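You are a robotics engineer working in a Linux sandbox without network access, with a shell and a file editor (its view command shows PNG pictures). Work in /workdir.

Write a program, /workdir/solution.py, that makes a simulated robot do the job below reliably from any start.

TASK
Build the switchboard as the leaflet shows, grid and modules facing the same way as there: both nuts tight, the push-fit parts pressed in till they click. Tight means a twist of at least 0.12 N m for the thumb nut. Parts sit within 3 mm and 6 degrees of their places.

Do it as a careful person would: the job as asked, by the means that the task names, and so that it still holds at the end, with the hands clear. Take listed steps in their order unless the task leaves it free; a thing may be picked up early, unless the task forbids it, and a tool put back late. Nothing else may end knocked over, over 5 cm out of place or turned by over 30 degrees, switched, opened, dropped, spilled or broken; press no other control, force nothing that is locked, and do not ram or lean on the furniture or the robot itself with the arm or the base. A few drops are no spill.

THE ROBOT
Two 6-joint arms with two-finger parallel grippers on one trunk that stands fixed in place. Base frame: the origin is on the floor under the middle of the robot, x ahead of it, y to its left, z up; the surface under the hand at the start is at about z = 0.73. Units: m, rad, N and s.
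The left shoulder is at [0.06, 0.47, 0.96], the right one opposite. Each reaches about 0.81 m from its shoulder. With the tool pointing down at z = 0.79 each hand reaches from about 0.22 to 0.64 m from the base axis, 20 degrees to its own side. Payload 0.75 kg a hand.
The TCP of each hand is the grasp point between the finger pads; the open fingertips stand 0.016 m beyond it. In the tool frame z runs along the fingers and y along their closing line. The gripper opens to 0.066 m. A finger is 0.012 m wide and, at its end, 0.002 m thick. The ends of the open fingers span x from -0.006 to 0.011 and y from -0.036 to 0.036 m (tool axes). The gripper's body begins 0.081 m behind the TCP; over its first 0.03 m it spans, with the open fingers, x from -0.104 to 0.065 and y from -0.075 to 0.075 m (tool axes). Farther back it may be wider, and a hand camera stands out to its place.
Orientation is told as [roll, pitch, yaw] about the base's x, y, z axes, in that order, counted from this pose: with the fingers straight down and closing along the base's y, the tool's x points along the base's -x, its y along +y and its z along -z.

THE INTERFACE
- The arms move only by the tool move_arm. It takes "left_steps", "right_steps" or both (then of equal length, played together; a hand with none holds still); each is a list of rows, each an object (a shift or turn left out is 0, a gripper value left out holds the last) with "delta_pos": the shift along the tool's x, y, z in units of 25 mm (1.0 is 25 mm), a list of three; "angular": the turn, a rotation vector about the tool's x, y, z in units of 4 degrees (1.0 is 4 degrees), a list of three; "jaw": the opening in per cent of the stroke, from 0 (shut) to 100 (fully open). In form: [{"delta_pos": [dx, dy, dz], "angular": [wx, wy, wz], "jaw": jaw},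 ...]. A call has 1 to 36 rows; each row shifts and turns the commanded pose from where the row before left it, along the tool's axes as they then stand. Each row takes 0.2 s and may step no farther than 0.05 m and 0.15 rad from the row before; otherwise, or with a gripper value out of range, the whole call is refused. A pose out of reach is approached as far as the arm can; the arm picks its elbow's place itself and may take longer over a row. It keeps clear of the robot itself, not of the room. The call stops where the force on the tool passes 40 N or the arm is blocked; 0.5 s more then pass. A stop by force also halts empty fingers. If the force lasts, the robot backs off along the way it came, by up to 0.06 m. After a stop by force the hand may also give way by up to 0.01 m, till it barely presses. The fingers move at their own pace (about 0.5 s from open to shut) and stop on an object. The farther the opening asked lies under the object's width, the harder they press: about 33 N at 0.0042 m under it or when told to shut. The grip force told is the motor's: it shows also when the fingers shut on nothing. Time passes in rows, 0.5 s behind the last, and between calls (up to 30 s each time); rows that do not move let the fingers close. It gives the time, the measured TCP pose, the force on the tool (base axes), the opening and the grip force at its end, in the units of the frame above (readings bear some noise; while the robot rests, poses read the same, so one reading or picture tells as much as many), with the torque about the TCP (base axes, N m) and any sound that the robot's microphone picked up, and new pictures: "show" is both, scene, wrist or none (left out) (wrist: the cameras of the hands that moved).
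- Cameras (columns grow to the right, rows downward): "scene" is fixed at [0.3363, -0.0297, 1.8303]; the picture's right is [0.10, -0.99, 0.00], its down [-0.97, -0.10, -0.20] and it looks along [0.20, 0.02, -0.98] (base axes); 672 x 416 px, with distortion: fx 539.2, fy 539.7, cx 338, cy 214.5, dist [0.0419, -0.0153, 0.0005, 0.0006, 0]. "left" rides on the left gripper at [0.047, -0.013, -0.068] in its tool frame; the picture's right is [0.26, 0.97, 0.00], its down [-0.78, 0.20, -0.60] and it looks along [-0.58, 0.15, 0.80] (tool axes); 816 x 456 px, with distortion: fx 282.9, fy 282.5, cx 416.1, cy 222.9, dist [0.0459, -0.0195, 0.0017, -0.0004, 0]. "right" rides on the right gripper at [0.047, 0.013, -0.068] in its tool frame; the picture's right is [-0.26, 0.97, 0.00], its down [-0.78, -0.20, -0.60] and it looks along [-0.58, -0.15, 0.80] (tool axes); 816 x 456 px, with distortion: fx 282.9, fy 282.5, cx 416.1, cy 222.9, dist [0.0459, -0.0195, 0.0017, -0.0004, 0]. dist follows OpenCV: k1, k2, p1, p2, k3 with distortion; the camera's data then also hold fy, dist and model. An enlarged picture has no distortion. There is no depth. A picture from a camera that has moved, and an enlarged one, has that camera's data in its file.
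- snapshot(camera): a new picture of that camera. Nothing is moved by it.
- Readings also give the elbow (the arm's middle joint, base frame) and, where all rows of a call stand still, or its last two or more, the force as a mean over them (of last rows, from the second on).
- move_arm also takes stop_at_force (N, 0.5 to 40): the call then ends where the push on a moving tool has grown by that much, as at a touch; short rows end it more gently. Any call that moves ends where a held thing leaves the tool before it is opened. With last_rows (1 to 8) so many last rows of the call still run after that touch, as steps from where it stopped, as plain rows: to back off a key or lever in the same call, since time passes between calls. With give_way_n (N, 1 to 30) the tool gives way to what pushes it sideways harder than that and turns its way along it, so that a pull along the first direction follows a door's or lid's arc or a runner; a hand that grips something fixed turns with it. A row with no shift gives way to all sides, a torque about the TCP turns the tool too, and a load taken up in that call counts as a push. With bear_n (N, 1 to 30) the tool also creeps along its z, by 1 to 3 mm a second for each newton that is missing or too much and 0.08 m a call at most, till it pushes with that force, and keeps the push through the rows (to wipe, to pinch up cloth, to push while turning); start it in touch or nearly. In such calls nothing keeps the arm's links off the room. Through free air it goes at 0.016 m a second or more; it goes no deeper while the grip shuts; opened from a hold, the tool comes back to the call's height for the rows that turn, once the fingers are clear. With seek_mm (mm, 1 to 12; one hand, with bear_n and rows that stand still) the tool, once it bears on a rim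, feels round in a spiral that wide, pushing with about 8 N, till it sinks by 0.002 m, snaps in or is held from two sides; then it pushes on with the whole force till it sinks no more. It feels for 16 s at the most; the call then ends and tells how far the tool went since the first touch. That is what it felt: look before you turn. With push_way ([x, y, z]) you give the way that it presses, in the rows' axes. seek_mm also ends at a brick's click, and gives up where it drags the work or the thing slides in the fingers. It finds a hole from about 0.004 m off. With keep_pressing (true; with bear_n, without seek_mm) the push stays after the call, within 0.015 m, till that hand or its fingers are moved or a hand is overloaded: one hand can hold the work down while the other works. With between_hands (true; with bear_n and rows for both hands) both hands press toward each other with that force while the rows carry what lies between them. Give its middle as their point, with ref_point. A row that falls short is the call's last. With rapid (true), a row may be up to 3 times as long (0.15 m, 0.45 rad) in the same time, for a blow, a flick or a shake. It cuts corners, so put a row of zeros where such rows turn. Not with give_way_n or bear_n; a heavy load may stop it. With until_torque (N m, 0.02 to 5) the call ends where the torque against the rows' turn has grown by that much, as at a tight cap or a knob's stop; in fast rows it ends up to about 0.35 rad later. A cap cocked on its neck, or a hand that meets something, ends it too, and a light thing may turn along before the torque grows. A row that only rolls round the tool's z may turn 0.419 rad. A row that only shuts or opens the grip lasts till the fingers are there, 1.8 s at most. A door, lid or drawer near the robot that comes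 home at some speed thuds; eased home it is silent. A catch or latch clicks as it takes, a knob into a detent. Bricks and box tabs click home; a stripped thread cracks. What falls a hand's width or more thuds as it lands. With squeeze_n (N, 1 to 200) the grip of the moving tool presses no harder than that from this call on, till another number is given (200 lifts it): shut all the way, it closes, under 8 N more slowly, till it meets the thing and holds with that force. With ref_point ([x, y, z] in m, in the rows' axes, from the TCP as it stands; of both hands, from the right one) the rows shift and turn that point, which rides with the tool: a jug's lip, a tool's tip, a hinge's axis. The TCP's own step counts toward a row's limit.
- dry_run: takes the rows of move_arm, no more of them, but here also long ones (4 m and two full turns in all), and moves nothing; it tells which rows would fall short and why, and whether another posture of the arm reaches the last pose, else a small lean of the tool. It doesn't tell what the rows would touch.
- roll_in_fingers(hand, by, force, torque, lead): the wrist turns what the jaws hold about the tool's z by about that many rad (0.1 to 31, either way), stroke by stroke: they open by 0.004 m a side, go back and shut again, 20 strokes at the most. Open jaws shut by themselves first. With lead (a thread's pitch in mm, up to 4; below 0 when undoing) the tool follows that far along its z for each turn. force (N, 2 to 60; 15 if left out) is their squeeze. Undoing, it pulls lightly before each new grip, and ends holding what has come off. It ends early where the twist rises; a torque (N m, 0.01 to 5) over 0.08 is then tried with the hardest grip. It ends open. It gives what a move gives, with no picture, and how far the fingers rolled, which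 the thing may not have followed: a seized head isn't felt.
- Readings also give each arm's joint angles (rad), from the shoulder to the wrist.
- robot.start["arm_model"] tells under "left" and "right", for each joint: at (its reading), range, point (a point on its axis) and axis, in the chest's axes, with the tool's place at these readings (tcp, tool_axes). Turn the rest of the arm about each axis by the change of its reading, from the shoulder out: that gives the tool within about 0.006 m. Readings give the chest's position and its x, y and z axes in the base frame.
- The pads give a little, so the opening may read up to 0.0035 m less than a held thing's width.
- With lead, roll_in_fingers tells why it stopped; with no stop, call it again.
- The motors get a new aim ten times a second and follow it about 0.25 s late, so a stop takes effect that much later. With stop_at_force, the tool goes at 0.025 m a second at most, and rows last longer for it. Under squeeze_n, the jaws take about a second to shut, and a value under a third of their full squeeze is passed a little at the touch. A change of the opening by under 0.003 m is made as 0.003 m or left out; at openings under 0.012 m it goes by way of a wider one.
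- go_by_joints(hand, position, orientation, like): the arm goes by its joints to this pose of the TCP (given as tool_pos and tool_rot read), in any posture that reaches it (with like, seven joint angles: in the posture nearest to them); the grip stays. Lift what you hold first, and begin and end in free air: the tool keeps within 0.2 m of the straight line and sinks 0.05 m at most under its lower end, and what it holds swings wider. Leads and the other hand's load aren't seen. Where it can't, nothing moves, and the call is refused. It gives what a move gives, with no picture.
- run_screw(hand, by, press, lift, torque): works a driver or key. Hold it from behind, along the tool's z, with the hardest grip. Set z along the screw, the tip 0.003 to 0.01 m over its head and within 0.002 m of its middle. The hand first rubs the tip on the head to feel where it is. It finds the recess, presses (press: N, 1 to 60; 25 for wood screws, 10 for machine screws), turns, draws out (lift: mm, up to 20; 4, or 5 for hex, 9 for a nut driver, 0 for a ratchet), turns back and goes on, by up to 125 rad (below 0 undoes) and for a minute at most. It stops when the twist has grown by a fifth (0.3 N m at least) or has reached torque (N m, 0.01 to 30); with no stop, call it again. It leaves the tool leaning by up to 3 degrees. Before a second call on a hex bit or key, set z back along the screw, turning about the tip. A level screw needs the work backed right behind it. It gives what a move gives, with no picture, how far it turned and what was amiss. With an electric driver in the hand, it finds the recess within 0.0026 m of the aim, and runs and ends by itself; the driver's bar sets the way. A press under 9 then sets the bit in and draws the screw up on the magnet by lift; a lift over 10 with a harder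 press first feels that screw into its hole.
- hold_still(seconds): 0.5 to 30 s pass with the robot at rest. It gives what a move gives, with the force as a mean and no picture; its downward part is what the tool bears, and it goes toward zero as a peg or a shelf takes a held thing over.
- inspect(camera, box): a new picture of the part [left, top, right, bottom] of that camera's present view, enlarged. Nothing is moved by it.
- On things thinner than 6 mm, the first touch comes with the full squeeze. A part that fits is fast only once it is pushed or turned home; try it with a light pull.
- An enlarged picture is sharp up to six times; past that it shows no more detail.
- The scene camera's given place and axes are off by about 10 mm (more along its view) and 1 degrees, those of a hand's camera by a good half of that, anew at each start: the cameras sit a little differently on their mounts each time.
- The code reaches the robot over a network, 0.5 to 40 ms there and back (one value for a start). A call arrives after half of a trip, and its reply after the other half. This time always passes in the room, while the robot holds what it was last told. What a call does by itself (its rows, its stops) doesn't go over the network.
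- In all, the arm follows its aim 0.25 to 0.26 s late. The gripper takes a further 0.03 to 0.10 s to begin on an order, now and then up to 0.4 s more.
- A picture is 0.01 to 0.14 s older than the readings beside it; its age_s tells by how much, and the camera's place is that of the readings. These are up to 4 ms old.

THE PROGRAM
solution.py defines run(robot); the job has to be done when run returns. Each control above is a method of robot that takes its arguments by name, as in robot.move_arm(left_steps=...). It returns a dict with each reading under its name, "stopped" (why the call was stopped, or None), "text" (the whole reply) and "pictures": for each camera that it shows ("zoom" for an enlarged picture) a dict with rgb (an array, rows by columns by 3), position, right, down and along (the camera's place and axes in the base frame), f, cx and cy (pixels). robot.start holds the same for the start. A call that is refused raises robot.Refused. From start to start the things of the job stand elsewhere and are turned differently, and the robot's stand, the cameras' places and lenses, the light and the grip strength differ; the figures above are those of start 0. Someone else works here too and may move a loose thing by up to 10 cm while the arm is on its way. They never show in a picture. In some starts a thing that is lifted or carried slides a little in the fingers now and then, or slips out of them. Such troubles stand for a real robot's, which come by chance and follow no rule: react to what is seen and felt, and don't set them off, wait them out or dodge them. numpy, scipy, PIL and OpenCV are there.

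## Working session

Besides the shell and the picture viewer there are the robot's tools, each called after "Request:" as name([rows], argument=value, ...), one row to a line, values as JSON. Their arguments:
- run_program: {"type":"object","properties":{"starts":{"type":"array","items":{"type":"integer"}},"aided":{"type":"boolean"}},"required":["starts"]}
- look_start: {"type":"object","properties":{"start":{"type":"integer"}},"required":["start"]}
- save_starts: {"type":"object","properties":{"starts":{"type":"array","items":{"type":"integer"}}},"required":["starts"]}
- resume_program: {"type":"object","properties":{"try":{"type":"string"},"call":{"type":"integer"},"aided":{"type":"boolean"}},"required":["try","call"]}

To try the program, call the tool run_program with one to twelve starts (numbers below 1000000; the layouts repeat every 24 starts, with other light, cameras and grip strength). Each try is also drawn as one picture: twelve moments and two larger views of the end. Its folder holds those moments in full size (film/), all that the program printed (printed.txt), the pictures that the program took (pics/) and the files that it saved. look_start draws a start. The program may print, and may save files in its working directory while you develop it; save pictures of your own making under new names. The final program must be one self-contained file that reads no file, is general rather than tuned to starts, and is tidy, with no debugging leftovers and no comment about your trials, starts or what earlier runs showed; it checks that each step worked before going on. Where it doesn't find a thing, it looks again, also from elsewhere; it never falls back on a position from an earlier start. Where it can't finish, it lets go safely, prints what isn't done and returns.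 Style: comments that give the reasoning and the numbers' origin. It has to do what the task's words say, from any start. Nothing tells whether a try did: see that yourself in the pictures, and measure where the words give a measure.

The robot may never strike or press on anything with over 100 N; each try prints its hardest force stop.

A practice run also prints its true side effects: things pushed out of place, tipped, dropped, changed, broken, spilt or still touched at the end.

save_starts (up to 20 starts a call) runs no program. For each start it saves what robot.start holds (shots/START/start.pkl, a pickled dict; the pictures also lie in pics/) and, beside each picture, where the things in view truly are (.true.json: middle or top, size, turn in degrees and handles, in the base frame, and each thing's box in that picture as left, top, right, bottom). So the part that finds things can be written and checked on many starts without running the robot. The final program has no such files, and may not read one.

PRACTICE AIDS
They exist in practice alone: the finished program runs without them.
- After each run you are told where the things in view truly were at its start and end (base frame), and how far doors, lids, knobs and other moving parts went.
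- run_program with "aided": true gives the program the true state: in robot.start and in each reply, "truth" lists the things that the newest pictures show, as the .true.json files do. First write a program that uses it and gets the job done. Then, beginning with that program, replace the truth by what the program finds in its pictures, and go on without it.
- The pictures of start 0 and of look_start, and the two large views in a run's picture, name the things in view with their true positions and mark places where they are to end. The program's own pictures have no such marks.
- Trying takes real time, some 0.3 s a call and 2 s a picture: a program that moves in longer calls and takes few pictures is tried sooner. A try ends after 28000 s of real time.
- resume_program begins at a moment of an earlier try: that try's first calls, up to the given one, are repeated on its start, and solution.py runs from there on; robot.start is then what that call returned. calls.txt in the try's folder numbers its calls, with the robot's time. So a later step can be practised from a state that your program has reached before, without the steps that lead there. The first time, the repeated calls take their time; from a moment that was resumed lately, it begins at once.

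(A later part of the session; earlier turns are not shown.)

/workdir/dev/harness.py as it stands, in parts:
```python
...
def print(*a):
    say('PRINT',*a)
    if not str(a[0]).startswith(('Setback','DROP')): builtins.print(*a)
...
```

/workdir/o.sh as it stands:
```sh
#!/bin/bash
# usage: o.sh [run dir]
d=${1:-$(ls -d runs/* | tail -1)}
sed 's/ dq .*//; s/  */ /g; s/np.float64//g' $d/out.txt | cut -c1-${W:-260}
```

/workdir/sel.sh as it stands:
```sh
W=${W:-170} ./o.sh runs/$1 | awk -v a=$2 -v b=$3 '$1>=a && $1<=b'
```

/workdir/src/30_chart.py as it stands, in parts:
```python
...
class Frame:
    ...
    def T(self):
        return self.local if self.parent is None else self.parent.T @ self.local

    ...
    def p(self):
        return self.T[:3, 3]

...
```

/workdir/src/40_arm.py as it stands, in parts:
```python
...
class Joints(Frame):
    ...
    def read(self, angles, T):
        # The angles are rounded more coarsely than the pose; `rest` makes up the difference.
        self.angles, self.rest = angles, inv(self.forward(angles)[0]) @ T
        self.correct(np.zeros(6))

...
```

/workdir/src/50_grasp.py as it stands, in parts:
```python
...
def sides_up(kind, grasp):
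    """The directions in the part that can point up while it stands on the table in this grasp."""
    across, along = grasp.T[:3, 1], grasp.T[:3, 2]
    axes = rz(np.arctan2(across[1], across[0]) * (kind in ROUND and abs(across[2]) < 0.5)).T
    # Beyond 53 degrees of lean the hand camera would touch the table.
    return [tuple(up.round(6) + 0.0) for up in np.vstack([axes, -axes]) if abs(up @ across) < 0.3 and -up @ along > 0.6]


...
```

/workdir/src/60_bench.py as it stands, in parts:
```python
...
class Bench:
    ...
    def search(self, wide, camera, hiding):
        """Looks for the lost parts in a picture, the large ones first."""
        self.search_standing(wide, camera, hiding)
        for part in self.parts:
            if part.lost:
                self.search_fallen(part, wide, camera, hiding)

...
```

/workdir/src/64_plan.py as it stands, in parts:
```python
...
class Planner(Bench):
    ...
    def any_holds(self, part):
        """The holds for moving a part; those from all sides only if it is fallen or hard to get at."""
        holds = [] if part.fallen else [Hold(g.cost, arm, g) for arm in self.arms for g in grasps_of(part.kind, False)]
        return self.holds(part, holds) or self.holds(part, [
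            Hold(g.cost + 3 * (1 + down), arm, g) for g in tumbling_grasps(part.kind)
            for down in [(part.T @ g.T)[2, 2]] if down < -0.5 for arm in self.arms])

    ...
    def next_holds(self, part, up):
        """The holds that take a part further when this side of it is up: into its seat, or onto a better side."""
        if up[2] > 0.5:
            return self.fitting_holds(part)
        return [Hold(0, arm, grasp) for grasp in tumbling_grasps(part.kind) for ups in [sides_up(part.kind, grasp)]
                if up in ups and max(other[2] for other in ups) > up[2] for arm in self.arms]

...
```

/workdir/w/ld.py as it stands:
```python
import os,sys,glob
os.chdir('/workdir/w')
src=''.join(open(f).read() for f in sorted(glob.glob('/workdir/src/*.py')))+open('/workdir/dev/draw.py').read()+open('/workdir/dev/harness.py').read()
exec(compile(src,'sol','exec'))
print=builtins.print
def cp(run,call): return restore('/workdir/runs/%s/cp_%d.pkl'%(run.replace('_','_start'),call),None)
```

```bash
cd /workdir && ./sel.sh 042_start69 1836 1925 | grep -E 'REL|TRUTH|PRINT|snap|r 29|F \[[^]]* (2[5-9]|3[0-9])\.' | cut -c1-150 | head -60; echo; for d in runs/038_* runs/042_*; do echo $d; W=200 ./o.sh $d | awk '/## press cover/{f=1} f&&/(snap|REL cover)/{print} /## survey/{f=0}' | cut -c1-130 | head -4; done
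```

```text
1838 1952.3 REL cover [ 0.3 0.4 1.3 -1. -0.2 -0.3]
1846 1965.2 r 29 tip [350.7 -4.9 59.4] err [ 1.7 0.3 0.6 0. -0.1 -0.2] F [3.7 6.2 0.8] Tz 0.04 gap 17.5
1854 1971.3 r 1 tip [351.6 -5.8 58.6] err [ 2.6 -0.6 -0.2 0.1 -0.1 -0. ] F [-1.1 -1.5 26.3] Tz 0.02 gap 17.5
1855 1972.0 r 1 tip [351.7 -5.8 58.6] err [ 2.7 -0.6 -0.2 0.1 -0.2 -0. ] F [-1.3 -1.3 29.2] Tz 0.02 gap 17.5
1861 1977.0 REL cover [ 0.2 0.4 1.3 -0.9 -0.2 -0.1]
1861 1977.0 TRUTH cover plate [0.343, -0.003, 0.778] -91.0 0 [0.767, 0.789]
1861 1977.0 PRINT Setback: the cover did not click.
1870 1989.0 REL cover [ 0.2 0.4 1.3 -0.8 -0.3 -0.2]
1881 2004.3 r 29 tip [351.2 -5.2 59.6] err [ 2. -0. 0.5 0.2 -0.2 0.1] F [3.8 6.6 1.6] Tz 0.02 gap 17.1
1889 2010.4 r 1 tip [351.5 -5.4 58.6] err [ 2.4 -0.3 -0.5 0.2 -0.2 0.1] F [-1.8 -0.7 26.1] Tz 0.02 gap 17.3
1890 2011.1 r 1 tip [351.7 -5.4 58.5] err [ 2.5 -0.3 -0.6 0.2 -0.2 0.1] F [ 1.2 1.6 33.5] Tz -0.02 gap 17.3
1896 2015.8 REL cover [ 0.3 0.3 1.3 -1.2 -0.1 -0.2]
1896 2015.8 TRUTH cover plate [0.342, -0.003, 0.778] -92.0 0 [0.767, 0.789]
1896 2015.8 PRINT Setback: the cover did not click.
1905 2028.0 REL cover [ 0.4 0.3 1.3 -1.1 -0.3 -0.3]
1910 2038.2 r 29 tip [348.8 -3.1 60. ] err [ 0. 2.1 1. 0.1 -0.1 0.2] F [3. 5.5 1.4] Tz -0.01 gap 17.3
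1918 2044.1 r 1 tip [350.5 -4.6 58.5] err [ 1.7 0.6 -0.5 0.1 -0.4 0.4] F [-1.5 -2.6 25.9] Tz 0.0 gap 17.1
1919 2044.9 move_arm {} | None | heard: snap
1919 2044.9 r 1 tip [350.6 -4.6 58.4] err [ 1.9 0.6 -0.6 0.1 -0.5 0.4] F [-0.7 0.1 32.6] Tz -0.01 gap 17.1
1925 2049.9 REL cover [ 0.5 0.2 -0.2 -0.1 -0. 0. ]
1925 2049.9 TRUTH cover plate [0.343, -0.003, 0.777] -91.0 0 [0.766, 0.788]

runs/038_start56
1284 1315.9 REL cover [ 0.4 0.3 1.4 -0.9 -0.2 -0.3]
1301 1335.7 move_arm {} | None | heard: snap
1307 1340.6 REL cover [ 0.2 0.4 0.3 -1.3 -0.3 -0.1]
runs/038_start57
1460 1425.0 REL cover [ 0.2 0.4 1.5 -0.3 -0.4 -0. ]
1471 1439.8 move_arm {} | None | heard: snap
1477 1444.8 REL cover [ 0.8 0.6 -0. -0.1 -0. 0. ]
runs/038_start58
2144 2073.0 REL cover [ 0.2 0. 1.2 -0.2 -0.4 0. ]
2157 2089.6 move_arm {} | None | heard: snap
2163 2094.4 REL cover [ 0.6 0.1 -0.1 -0.1 -0. 0.1]
runs/038_start59
1277 1252.8 REL cover [ 0.4 0.1 1.1 -0.1 -0.1 0.5]
1289 1267.9 move_arm {} | None | heard: snap
1295 1272.7 REL cover [ 0.8 0.2 -0.1 -0. -0. 0.4]
runs/038_start60
1270 1286.6 REL cover [ 0.4 -0.4 1.3 0.7 -0.5 -0.2]
1281 1301.1 move_arm {} | None | heard: snap
1287 1305.9 REL cover [ 0.9 -0.4 -0.1 0.1 -0. -0. ]
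runs/038_start61
1212 1262.8 REL cover [ 0.3 0.5 1.5 -0.5 -0.2 -0. ]
1223 1277.8 move_arm {} | None | heard: snap
1229 1282.9 REL cover [ 0.4 0.3 -0.1 -0.1 -0. 0.1]
runs/038_start62
1259 1241.6 REL cover [ 0.4 -0.1 1.6 -0.8 -0.2 -0.1]
1270 1256.3 move_arm {} | None | heard: snap
1276 1261.2 REL cover [ 0.7 -0.5 0.1 0. -0. 0. ]
runs/038_start63
1274 1288.1 REL cover [ 0.5 -0. 1.4 -0.3 -0.2 0.6]
1289 1305.7 move_arm {} | None | heard: snap
1295 1310.6 REL cover [ 0.7 0.4 -0.1 -0.1 -0. 0.1]
runs/042_start64
1346 1352.3 REL cover [ 0.2 0.3 1.2 -1.2 -0.2 -0.1]
1363 1371.8 move_arm {} | None | heard: snap
1369 1376.7 REL cover [ 0.1 -0.7 0. 0. -0. -0.1]
runs/042_start65
1494 1585.4 REL cover [ 0.8 -0.1 1.5 -0.6 -0.2 0.2]
1511 1605.4 move_arm {} | None | heard: snap
1517 1610.5 REL cover [ 0.2 0.1 0.1 -1.2 -0.3 -0.1]
runs/042_start66
1347 1458.0 REL cover [-0.2 0. 0.7 -0.1 -0.2 -0.1]
1365 1479.1 move_arm {} | None | heard: snap
1371 1484.1 REL cover [ 1. -0.6 0. -0. -0. 0. ]
runs/042_start67
1325 1348.1 REL cover [ 1. 0.2 2.2 -0.8 1.1 0.6]
1340 1366.6 move_arm {} | None | heard: snap
1346 1371.4 REL cover [ 0.3 -0.6 0. 0.1 -0.7 -0.2]
runs/042_start68
1376 1432.5 REL cover [ 0.6 0.1 1.3 -0.2 -0.3 0.1]
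1393 1452.5 move_arm {} | None | heard: snap
1399 1457.3 REL cover [ 0.6 0.4 -0. -0.1 -0. 0.2]
runs/042_start69
1777 1882.2 REL cover [ 0.3 0.2 1.2 -0.5 -0.3 -0.1]
1800 1906.7 REL cover [ 0.2 0.1 1.4 -0.9 -0.3 -0.3]
1809 1918.4 REL cover [ 0.4 0.1 1.4 -0.9 -0.4 -0.3]
1829 1940.2 REL cover [ 0.4 0.4 1.3 -1.2 -0. -0.2]
```

```bash
cd /workdir && cat > w/snap.py <<'E'
import glob,re,sys
for d in sorted(sum([glob.glob('runs/%s_*'%r) for r in sys.argv[1:]],[])):
    L=open(d+'/out.txt').read().split('\n');out=[];kind='';Fs=[]
    for i,l in enumerate(L):
        m=re.search(r'## (insert \w+|press) ([a-z ]+)@',l)
        if m: kind=m.group(2)[:3]+('P' if m.group(1)=='press' else '');Fs=[]
        m=re.search(r' [lr] +1 tip.* F \[([^\]]*)\]',l)
        if m: Fs.append(float(m.group(1).split()[2]))
        elif ' tip ' in l: Fs=[]
        if 'snap' in l and 'heard' in l: out.append('%s:%d/%d'%(kind,4*len(Fs),max(Fs+[0])))
    print(d[5:],' '.join(out))
E
python w/snap.py 034 038 042
```

```text
034_start48 red:16/20 bla:16/20
034_start49 red:8/10 bla:4/8 out:12/18 out:16/18 reg:16/18 swi:12/16 swi:20/18 swi:24/20 swi:20/20 pil:20/17 fus:12/11
034_start50 red:12/13 bla:16/17 out:12/17 out:20/19 reg:24/21 swi:16/17 swi:16/16 swi:16/15 swi:4/13 pil:16/15 fus:20/20
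034_start51 red:12/11 bla:0/0 out:8/16 out:8/15 reg:16/18 swi:20/20 swi:12/15 swi:24/20 swi:16/16 pil:20/18 fus:12/16 covP:20/18 kno:12/9
034_start52 red:12/13 bla:8/11 out:16/17 out:12/13 reg:20/17 swi:12/14 swi:16/18 swi:16/15 swi:20/17 pil:24/20 fus:12/18 covP:24/21 kno:16/15
034_start53 red:20/19 bla:4/7 out:16/17 out:16/16 reg:24/21 swi:12/13 swi:12/13 swi:16/18 swi:12/14 pil:16/16 fus:16/18 covP:20/18 kno:12/10
034_start54 red:16/17 bla:12/11
034_start55 red:12/13 bla:12/13 out:8/15 out:20/17 reg:8/11 swi:8/14 swi:12/15 swi:16/16 swi:20/17 pil:24/20 fus:8/15 covP:20/16 kno:0/0
038_start56 red:12/13 bla:12/14 out:16/16 out:12/14 reg:24/19 swi:24/21 swi:20/17 swi:24/21 swi:16/15 pil:20/18 fus:8/16 covP:32/24 kno:12/12
038_start57 red:12/11 bla:20/18 out:16/16 out:24/20 reg:16/15 swi:20/20 swi:12/17 swi:16/15 swi:20/18 pil:20/17 fus:20/19 covP:20/17 kno:24/21
038_start58 red:4/8 blaP:8/4 out:20/20 out:20/18 reg:24/20 swi:20/19 swi:20/18 swi:20/21 swi:24/21 pil:20/18 fus:20/19 covP:16/18 kno:16/14
038_start59 red:8/14 bla:12/12 out:16/15 out:16/17 reg:20/20 swi:8/10 swi:24/20 swi:20/18 swi:8/14 pil:20/19 fus:16/16 covP:24/20 kno:12/11
038_start60 red:8/7 bla:8/10 out:20/19 out:20/18 reg:12/18 swi:16/19 swi:12/14 swi:16/15 swi:16/17 pil:12/17 fus:20/20 covP:20/18 kno:8/7
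038_start61 red:8/13 bla:4/13 out:24/21 out:12/13 reg:20/18 swi:12/18 swi:16/14 swi:16/17 swi:8/7 pil:16/15 fus:20/19 covP:20/20 kno:4/2
038_start62 red:8/9 bla:8/14 out:12/11 out:20/19 reg:12/17 swi:12/11 swi:12/17 swi:24/21 swi:20/19 pil:16/18 fus:16/16 covP:20/17 kno:16/14
038_start63 red:0/0 bla:12/11 out:12/18 out:20/18 reg:20/16 swi:16/17 swi:16/17 swi:16/17 swi:16/14 pil:16/14 fus:16/15 covP:24/18 kno:20/17
042_start64 red:20/19 bla:12/10 out:16/16 out:8/12 reg:16/16 swi:20/18 swi:20/16 swi:20/22 swi:12/13 pil:12/16 fus:20/18 covP:20/17 kno:8/12
042_start65 red:12/13 bla:20/18 out:20/18 out:24/20 reg:20/19 swi:20/21 swi:12/13 swi:20/20 swi:4/3 pil:12/14 fus:20/18 covP:20/17 kno:4/7
042_start66 red:8/11 bla:4/5 out:16/14 out:12/13 reg:16/16 swi:8/14 swi:12/14 swi:12/17 swi:20/19 pil:12/15 fus:16/19 covP:24/19 kno:16/17
042_start67 red:20/16 bla:16/19 out:8/9 out:12/17 reg:16/19 swi:16/17 swi:16/16 swi:12/18 swi:20/17 pil:24/22 fus:20/20 covP:24/19 kno:8/6
042_start68 red:8/9 bla:12/9 out:16/15 out:24/20 reg:20/16 swi:16/15 swi:20/17 swi:4/4 swi:16/15 pil:20/18 fus:16/16 covP:20/17 kno:12/11
042_start69 red:8/10 bla:28/23 out:16/20 out:20/18 reg:20/17 swi:20/19 swi:16/17 swi:16/18 swi:12/15 pil:8/12 fus:12/16 covP:32/25 kno:12/7
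```

```bash
cd /workdir && ./sel.sh 042_start69 1930 2500 | grep -E '## (pick|set_down|insert|examine)|PRINT|AUDIT' | cut -c1-130 | head -90; ls runs/042_start69/cp_* | sed 's/.*cp_//; s/.pkl//' | sort -n | tail -45 | tr '\n' ' '
```

```text
1930 2054.3 AUDIT ['pilot 6mm 179deg', 'fuse 6mm 180deg', 'nut 171mm 0deg']
1930 2054.3 ## pick knob@(451,-158) right c0.0 lean0 w24
1939 2064.6 ## insert right knob@(450,-159)
1941 2067.6 PRINT DROP knob [ 440. -126. 822.]
1941 2067.6 PRINT Setback: the knob slipped out of the fingers.
1954 2073.7 ## examine knob@(471,-173)
1957 2079.8 AUDIT ['pilot 6mm 179deg', 'fuse 6mm 180deg', 'nut 171mm 0deg']
1957 2079.8 ## pick knob@(472,-173) right c4.1 lean142 w23
1969 2094.3 ## set_down right knob@(469,-173) [ 413. -206. 742.]
1987 2116.1 ## examine knob@(416,-204)
1990 2121.1 AUDIT ['pilot 6mm 179deg', 'fuse 6mm 180deg', 'nut 171mm 0deg']
1990 2121.1 ## pick knob@(415,-203) right c3.0 lean90 w14
1999 2129.6 ## set_down right knob@(412,-202) [ 413. -206. 742.]
2016 2140.3 ## examine knob@(413,-206)
2019 2145.4 AUDIT ['pilot 6mm 179deg', 'fuse 6mm 180deg', 'nut 171mm 0deg']
2019 2145.4 ## pick knob@(412,-206) right c3.0 lean90 w14
2028 2154.2 ## set_down right knob@(410,-204) [ 413. -206. 742.]
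2047 2164.6 ## examine knob@(405,-211)
2050 2170.6 AUDIT ['pilot 6mm 179deg', 'fuse 6mm 180deg', 'nut 171mm 0deg']
2050 2170.6 ## pick knob@(404,-210) right c3.0 lean90 w14
2059 2179.4 ## set_down right knob@(400,-212) [ 413. -206. 742.]
2076 2189.6 ## examine knob@(418,-205)
2079 2194.6 AUDIT ['pilot 6mm 179deg', 'fuse 6mm 180deg', 'nut 171mm 0deg']
2079 2194.6 ## pick knob@(418,-205) right c3.0 lean90 w14
2094 2208.1 ## set_down right knob@(414,-204) [ 413. -206. 742.]
2111 2218.7 ## examine knob@(416,-206)
2114 2223.8 AUDIT ['pilot 6mm 179deg', 'fuse 6mm 180deg', 'nut 171mm 0deg']
2114 2223.8 ## pick knob@(415,-205) right c3.0 lean90 w14
2123 2232.4 ## set_down right knob@(411,-204) [ 413. -206. 742.]
2140 2242.8 ## examine knob@(415,-205)
2143 2248.0 AUDIT ['pilot 6mm 179deg', 'fuse 6mm 180deg', 'nut 171mm 0deg']
2143 2248.0 ## pick knob@(414,-205) right c3.0 lean90 w14
2152 2256.9 ## set_down right knob@(411,-206) [ 413. -206. 742.]
2172 2270.2 ## examine knob@(416,-203)
2175 2274.9 AUDIT ['pilot 6mm 179deg', 'fuse 6mm 180deg', 'nut 171mm 0deg']
2175 2274.9 ## pick knob@(415,-203) right c3.0 lean90 w14
2184 2283.8 ## set_down right knob@(413,-204) [ 413. -206. 742.]
2201 2294.4 ## examine knob@(415,-206)
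2204 2299.4 AUDIT ['pilot 6mm 179deg', 'fuse 6mm 180deg', 'nut 171mm 0deg']
2204 2299.4 ## pick knob@(414,-205) right c3.0 lean90 w14
2213 2307.9 ## set_down right knob@(411,-207) [ 413. -206. 742.]
2230 2318.5 ## examine knob@(415,-206)
2233 2323.7 AUDIT ['pilot 6mm 179deg', 'fuse 6mm 180deg', 'nut 171mm 0deg']
2233 2323.7 ## pick knob@(414,-206) right c3.0 lean90 w14
2242 2332.4 ## set_down right knob@(410,-208) [ 413. -206. 742.]
2259 2342.8 ## examine knob@(417,-204)
2262 2348.0 AUDIT ['pilot 6mm 179deg', 'fuse 6mm 180deg', 'nut 171mm 0deg']
2262 2348.0 ## pick knob@(416,-204) right c3.0 lean90 w14
2271 2357.0 ## set_down right knob@(412,-205) [ 413. -206. 742.]
2288 2367.7 ## examine knob@(409,-208)
2291 2372.6 AUDIT ['pilot 6mm 179deg', 'fuse 6mm 180deg', 'nut 171mm 0deg']
2291 2372.6 ## pick knob@(409,-208) right c3.0 lean90 w14
2300 2381.2 ## set_down right knob@(407,-205) [ 413. -206. 742.]
2317 2391.7 ## examine knob@(416,-205)
2320 2397.1 AUDIT ['pilot 6mm 179deg', 'fuse 6mm 180deg', 'nut 171mm 0deg']
2320 2397.1 ## pick knob@(415,-204) right c3.0 lean90 w14
2332 2408.5 ## set_down right knob@(410,-204) [ 413. -206. 742.]
2349 2419.0 ## examine knob@(413,-207)
2352 2424.2 AUDIT ['pilot 6mm 179deg', 'fuse 6mm 180deg', 'nut 171mm 0deg']
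2352 2424.2 ## pick knob@(412,-206) right c3.0 lean90 w14
2361 2433.2 ## set_down right knob@(409,-205) [ 413. -206. 742.]
2382 2446.6 ## examine knob@(401,-211)
2385 2452.1 AUDIT ['pilot 6mm 179deg', 'fuse 6mm 180deg', 'nut 171mm 0deg']
2385 2452.1 ## pick knob@(400,-211) right c3.0 lean90 w14
2394 2461.3 ## set_down right knob@(397,-208) [ 350. -207. 742.]
2410 2472.9 ## examine knob@(349,-205)
2413 2477.9 AUDIT ['pilot 6mm 179deg', 'fuse 6mm 180deg', 'nut 171mm 0deg']
2413 2477.9 ## pick knob@(351,-203) right c3.0 lean90 w14
2417 2483.7 PRINT Setback: the knob is not where it was.
2428 2489.2 ## examine knob@(349,-205)
2431 2494.3 AUDIT ['pilot 6mm 179deg', 'fuse 6mm 180deg', 'nut 171mm 0deg']
2431 2494.3 ## pick knob@(348,-204) right c3.1 lean90 w22
2446 2511.7 ## set_down right knob@(349,-204) [ 343. -200. 742.]
2462 2525.9 ## examine knob@(343,-200)
2465 2530.9 AUDIT ['pilot 6mm 179deg', 'fuse 6mm 180deg', 'nut 171mm 0deg']
2465 2530.9 ## pick knob@(343,-200) right c4.4 lean52 w23
2477 2548.4 ## set_down right knob@(340,-200) [ 370. -200. 730.]
2489 2567.0 ## examine knob@(371,-200)
2492 2571.2 AUDIT ['pilot 6mm 179deg', 'fuse 6mm 180deg', 'nut 171mm 0deg']
2492 2571.2 ## pick knob@(370,-200) right c0.0 lean0 w24
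1520 1554 1563 1567 1579 1607 1641 1656 1687 1718 1745 1754 1802 1807 1831 1836 1863 1868 1898 1903 1930 1939 1943 1957 1990 2019 2050 2079 2114 2143 2175 2204 2233 2262 2291 2320 2352 2385 2413 2419 2431 2465 2492 2510 2535 
```

```bash
cd /workdir && cat > w/t.py <<'E'
exec(open('/workdir/w/ld.py').read())
for c in 1990,2019,2204,2431:
    J=cp('042_69',c);p=[q for q in J.parts if q.kind=='knob'][0]
    print(c,np.round(p.T[:3],3).tolist())
    H=J.any_holds(p);able=collections.defaultdict(list)
    for h in H:
        for up in sides_up('knob',h.grasp): able[up].append(h)
    for up in able: print('  ',np.round(up,2),len(able[up]),[round(h.cost,1) for h in able[up][:3]],len(J.next_holds(p,up)))
E
OMP_NUM_THREADS=1 python w/t.py; sed -n 1,189p src/25_search.py
```

```text
1990 [[-0.011, 0.875, -0.484, 0.415], [0.021, 0.485, 0.875, -0.204], [1.0, -0.0, -0.023, 0.742]]
   [1. 0. 0.] 29 [np.float64(3.0), np.float64(3.0), np.float64(3.0)] 12
   [ 0.  0. -1.] 5 [np.float64(3.8), np.float64(4.0), np.float64(4.1)] 144
   [0.87 0.5  0.  ] 12 [np.float64(4.2), np.float64(4.2), np.float64(4.2)] 12
   [0. 1. 0.] 1 [np.float64(5.3)] 12
   [ 0.87 -0.5   0.  ] 1 [np.float64(5.6)] 12
2019 [[-0.004, 0.86, -0.509, 0.412], [0.006, 0.509, 0.86, -0.206], [1.0, 0.0, -0.007, 0.743]]
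   [1. 0. 0.] 30 [np.float64(3.0), np.float64(3.0), np.float64(3.0)] 12
   [ 0.  0. -1.] 5 [np.float64(3.8), np.float64(4.1), np.float64(4.1)] 144
   [0.87 0.5  0.  ] 12 [np.float64(4.1), np.float64(4.1), np.float64(4.1)] 12
   [0. 1. 0.] 1 [np.float64(5.1)] 12
   [ 0.87 -0.5   0.  ] 1 [np.float64(5.2)] 12
2204 [[-0.003, 0.855, -0.519, 0.414], [0.005, 0.519, 0.855, -0.206], [1.0, 0.0, -0.006, 0.742]]
   [1. 0. 0.] 30 [np.float64(3.0), np.float64(3.0), np.float64(3.0)] 12
   [ 0.  0. -1.] 5 [np.float64(3.8), np.float64(4.1), np.float64(4.1)] 144
   [0.87 0.5  0.  ] 13 [np.float64(4.2), np.float64(4.2), np.float64(4.2)] 12
   [0. 1. 0.] 1 [np.float64(5.2)] 12
   [ 0.87 -0.5   0.  ] 1 [np.float64(5.2)] 12
2431 [[-0.0, 1.0, -0.026, 0.349], [0.0, 0.026, 1.0, -0.204], [1.0, 0.0, -0.0, 0.742]]
   [1. 0. 0.] 39 [np.float64(3.1), np.float64(3.1), np.float64(3.2)] 12
   [0.87 0.5  0.  ] 14 [np.float64(3.7), np.float64(3.8), np.float64(3.8)] 12
   [0. 1. 0.] 5 [np.float64(4.0), np.float64(4.6), np.float64(5.0)] 12
   [ 0.87 -0.5   0.  ] 6 [np.float64(4.3), np.float64(4.6), np.float64(4.7)] 12
   [ 0.  0. -1.] 2 [np.float64(6.0), np.float64(6.3)] 144
# --------------------------------------------------------------------------------------
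# Searching: colour suggests places, the outline confirms one, the markings tell which
# part it is and which way it faces.
# --------------------------------------------------------------------------------------

Guess = collections.namedtuple("Guess", "merit score share T")
CELL = 4 * MM
# The table between the robot's stand, the leaflet and the two walls.
FIELD = np.stack(np.meshgrid(np.arange(0.18, 0.82, CELL), np.arange(-0.6, 0.6, CELL), indexing="ij"), -1)
# Parts that have the same outline, and the turns (degrees) that leave it as it is.
LOOKALIKES = [(WIDE, (0, 90, 180, 270)), (("switch", "pilot", "fuse"), (0, 180)), (BARS, (0,)),
              (("case",), (0, 180)), (("grid",), (0, 180))]


def tone(colour):
    """Colours on a scale where light only adds a constant; gloss and shade count less than hue."""
    level = np.log(np.asarray(colour, float) + 15)
    return level - 0.6 * level.mean(-1, keepdims=True)


def likely_places(picture, shape, bodies, count, side=UP):
    """Points over the table where a patch has the size and colour of the shape's side and is none of the bodies."""
    top = lattice(0.6 * shape.low * (1, 1, 0), 0.6 * shape.high * (1, 1, 0), shape.radius / 20)
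    depth, paint = shape.cast(UP, unit(top - UP))[0], shape.cast(side, unit(top - side))[1]
    hit = np.isfinite(depth)
    wanted = np.median(tone(paint[hit]), axis=0) - tone(TABLE_GREY)
    points = np.dstack([FIELD, np.full(FIELD.shape[:2], TABLE + 1 - np.median(depth[hit]))])
    pixels = picture.project(points)
    rays = unit(points - picture.eye).reshape(-1, 3)
    free = picture.inside(pixels) & (cast(picture.eye, rays, bodies)[3] < 0).reshape(FIELD.shape[:2])
    free = cv2.erode(free.astype(np.uint8), np.ones((3, 3))) > 0
    if free.sum() < 500:
        return []
    tones = tone(picture.sample(pixels))
    # The table is the smooth surface that most of the cells follow.
    x, y = np.moveaxis(FIELD - (0.5, 0), -1, 0)
    terms = np.dstack([x ** i * y ** j for i in range(3) for j in range(3)])
    A, b = terms[free][::5], tones[free][::5]
    off = b - np.percentile(b, 60, axis=0)
    for width in 0.2, 0.15, 0.1, 0.07:
        weight = 1 / (1 + (norm(off)[:, None] / width) ** 2)
        table = np.linalg.lstsq(A * weight, b * weight, rcond=None)[0]
        off = b - A @ table
    tones -= terms @ table
    share = tones @ wanted / (wanted @ wanted)
    liking = np.clip(np.minimum(share, 1) - norm(tones - share[..., None] * wanted) / norm(wanted), 0, 1) * free
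    size = shape.radius / 2.5 / CELL
    liking = cv2.GaussianBlur(liking, (0, 0), size) - cv2.GaussianBlur(liking, (0, 0), 3 * size)
    peaks = (liking >= cv2.dilate(liking, np.ones((7, 7)))) & (liking > 0.02)
    return points[peaks][np.argsort(-liking[peaks])[:count]]


def changes(picture, earlier):
    """How much each pixel differs from an earlier picture, from 0 (by grain alone) to 1."""
    change = tone(picture.blurred(1)) - tone(earlier.blurred(1))
    return np.clip((norm(change - np.median(change, axis=(0, 1))) - 0.04) / 0.1, 0, 1)


def changed_places(picture, change, shape, bodies, near, count):
    """Points on table and bodies round `near` where a patch of the shape's size has changed."""
    change = cv2.GaussianBlur(change, (0, 0), shape.radius / 2.5 / picture.scale(near))
    rows, columns = np.nonzero((change >= cv2.dilate(change, np.ones((9, 9)))) & (change > 0.1))
    if not len(rows):
        return []
    rays = picture.rays(np.c_[columns, rows])
    points = picture.eye + rays * cast(picture.eye, rays, bodies)[0][:, None]
    return points[np.argsort(-change[rows, columns] / (1 + (norm(points - near) / 0.15) ** 2))[:count]]


def outline_near(picture, kind, place, others):
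    """The best fit of a part that stands on the table near this place: its score and its pose."""
    shape, found = SHAPES[kind], []
    radius = min(10 * MM + 0.7 * shape.radius, 55 * MM)
    # Which edges show depends on the turn, so they are worked out anew every 30 degrees.
    for yaw in [0] if kind in ROUND else range(-165, 0, 30):
        T = pose((*place[:2], TABLE), rz(yaw * DEG))
        turns = [0.0] if kind in ROUND else np.arange(-12.5, 15, 5) * DEG
        found += [(score, D @ T) for score, D in slide(Edges(picture, shape, T, others), radius, turns, 2)]
    found = sorted(found, key=lambda f: -f[0])[:3]
    spreads = [on_table(1.5 + 0.03 * shape.radius / MM, 2), on_table(1, 1)]
    return max([settle(picture, shape, T, spreads, others) for score, T in found if score > 0.15] + [(0.0, None)],
               key=lambda f: f[0])


def likeness(picture, bodies, others):
    """For each of some rival bodies: the share that it explains of the colours in and round them all."""
    shape, T = bodies[0]
    outline = picture.project(np.vstack([apply(T, shape.hull) for shape, T in bodies]))
    pace = min(shape.radius / 30, 2 * MM) / picture.scale(T[:3, 3])
    low, high = np.maximum(outline.min(0) - 6 * pace, 0), np.minimum(outline.max(0) + 6 * pace, picture.size - 1)
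    if (high - low).min() < 12 * pace:
        return np.zeros(len(bodies))
    pixels = np.stack(np.meshgrid(*[np.arange(a, b, pace) for a, b in zip(low, high)]), -1)
    rays = picture.rays(pixels)
    casts = [cast(picture.eye, rays, [body, *others]) for body in bodies]
    which = np.array([hit[3] for hit in casts]).reshape(-1, *pixels.shape[:2])
    near = (cv2.dilate((which == 0).any(0).astype(np.uint8), np.ones((9, 9))) > 0) & (which <= 0).any(0)
    if (which[0] == 0).sum() < max(100, 0.5 * (cast(picture.eye, rays, bodies[:1])[3] == 0).sum()):
        return np.zeros(len(bodies))
    blur = max(1.0, 0.9 / pace)
    seen, shares = tone(picture.sample(pixels, max(0.5, 0.9 * pace)))[near], []
    for _, paint, light, _ in casts:
        looks = [tone(cv2.GaussianBlur(look.reshape(*near.shape, 3), (0, 0), blur))[near] for look in looks_of(paint, light)]
        shares.append(max(1 - (seen - look).var(0).sum() / (seen.var(0).sum() + look.var(0).sum()) for look in looks))
    return np.array(shares)


def convincing(score, share):
    """True parts score 0.65 and more and have a likeness of 0.55 and more; false ones up to 0.6 and 0.4."""
    return score > 0.52 and share > 0.35 and score + share > 1.15


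def identify(picture, kind, T, others, alone=False):
    """The kind (or this one alone) and facing that suit an outline best: edge score, likeness, kind and pose."""
    kinds, turns = next((group for group in LOOKALIKES if kind in group[0]), ((kind,), (0,)))
    # Pilot and fuse look the same both ways round, and keep the facing that they have.
    options = [(other, T @ pose(R=rz(angle * DEG))) for other in ([kind] if alone else kinds) for angle in turns
               if not (angle and other in ("pilot", "fuse"))]
    bodies = [(SHAPES[other], turned) for other, turned in options]
    scores = np.array([settle(picture, *body, [spread_of(4, 1)], others)[0] for body in bodies])
    shares = likeness(picture, bodies, others)
    best = (scores + shares).argmax()
    return scores[best], shares[best], *options[best]


def lodged(shape, T, eye, bodies):
    """The pose slid along the line of sight until the shape rests on what is behind it."""
    middle, points = apply(T, shape.middle), apply(T, np.vstack([shape.hull, shape.points[::3]]))
    ray = unit(middle - eye)
    ahead = min(cast(eye, ray[None], bodies)[0][0] - norm(middle - eye), (TABLE - points[:, 2].min()) / ray[2])
    steps = ahead - np.arange(0, 0.07, 1.5 * MM)
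    # A rough pose close beside a body cuts into it by some mm, and is not to be lifted onto it for that.
    fitting = (step for step in steps if room(points + step * ray, bodies) > (-5 if step == ahead else -1.5) * MM)
    return pose(ray * next(fitting, 0)) @ T


def judged(picture, shape, fits, others):
    """Guesses for rival fits; their merit counts the colours twice, for edges favour the pose that shows fewest."""
    shares = likeness(picture, [(shape, T) for _, T in fits], others) if fits else []
    return [Guess(score + 2 * share, score, share, T) for (score, T), share in zip(fits, shares)]


def tumbled_near(picture, kind, place, bodies, hiding):
    """Guesses for a part that lies anyhow and on anything near this place."""
    shape, others, fits = SHAPES[kind], bodies + hiding, []

    def propped(T):
        return room(apply(T, shape.points), bodies) < 1.5 * MM

    def starts(ups, count):
        """The most promising poses with one of these directions up."""
        found = []
        for up in ups:
            # A nut is the same both ways up; the wide plates can only come to lie a little aslant.
            if kind in ROUND and (up[1] or up[0] < 0) or up[2] < (0.1 if kind in LARGE else 0 if kind == "nut" else -1):
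                continue
            rest = shape.lying(np.multiply(up, (1, 1, 6 if kind in LARGE else 1)))
            for yaw in [0] if kind in ROUND and not up[0] else range(0, 360, 30):
                R = rz(yaw * DEG) @ rest[:3, :3]
                T = lodged(shape, pose(place - R @ shape.middle, R), picture.eye, bodies)
                slid = slide(Edges(picture, shape, T, others), 8 * MM + 0.5 * shape.radius, np.array([-10, 0, 10]) * DEG)
                found += [(score, lodged(shape, D @ T, picture.eye, bodies)) for score, D in slid if score > 0.15]
        return [T for _, T in sorted(found, key=lambda f: -f[0])[:count]]

    def try_aslant(T):
        for degrees in 12, 5:
            T = lodged(shape, settle(picture, shape, T, [spread_of(degrees / 4, degrees)], others)[1], picture.eye, bodies)
        if propped(T):
            # With three more ways to move, a wrong pose fits better too, so it has to win by a margin.
            score, T = settle(picture, shape, T, [spread_of(1, 2)], others)
            fits.append((score - 0.12, T))

    # Upside down, the regulator leans on its shaft by 22 degrees, a switch on its rocker by 6.
    overturned = {"regulator": 0.4 * AXES[:4], "switch": 0.1 * AXES[2:3]}.get(kind, 0 * AXES[:1]) - UP
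    for T in itertools.chain(*[starts([up], 4) for up in [*AXES[:5], *overturned]]):
        score, level = settle(picture, shape, T, [on_table(3, 5), on_table(1, 1)], others)
        if stands(level) and score > 0.3:
            score, _, _, level = identify(picture, kind, level, others, alone=True)
        fits.append((score, level))
        if propped(T):
            try_aslant(T)
    if any(own.distance(apply(inv(T), [place])) < 1.5 * shape.radius for own, T in bodies):
        for T in starts([up for up in itertools.product((-1, 0, 1), repeat=3) if np.abs(up).sum() > 1], 12):
            try_aslant(T)
    # A part that is cut off by the picture's edge would fit in many ways.
    fits = [fit for fit in fits if picture.inside(picture.project(apply(fit[1], shape.points))).mean() > 0.85]
    return judged(picture, shape, sorted(fits, key=lambda fit: -fit[0])[:12], others)
```

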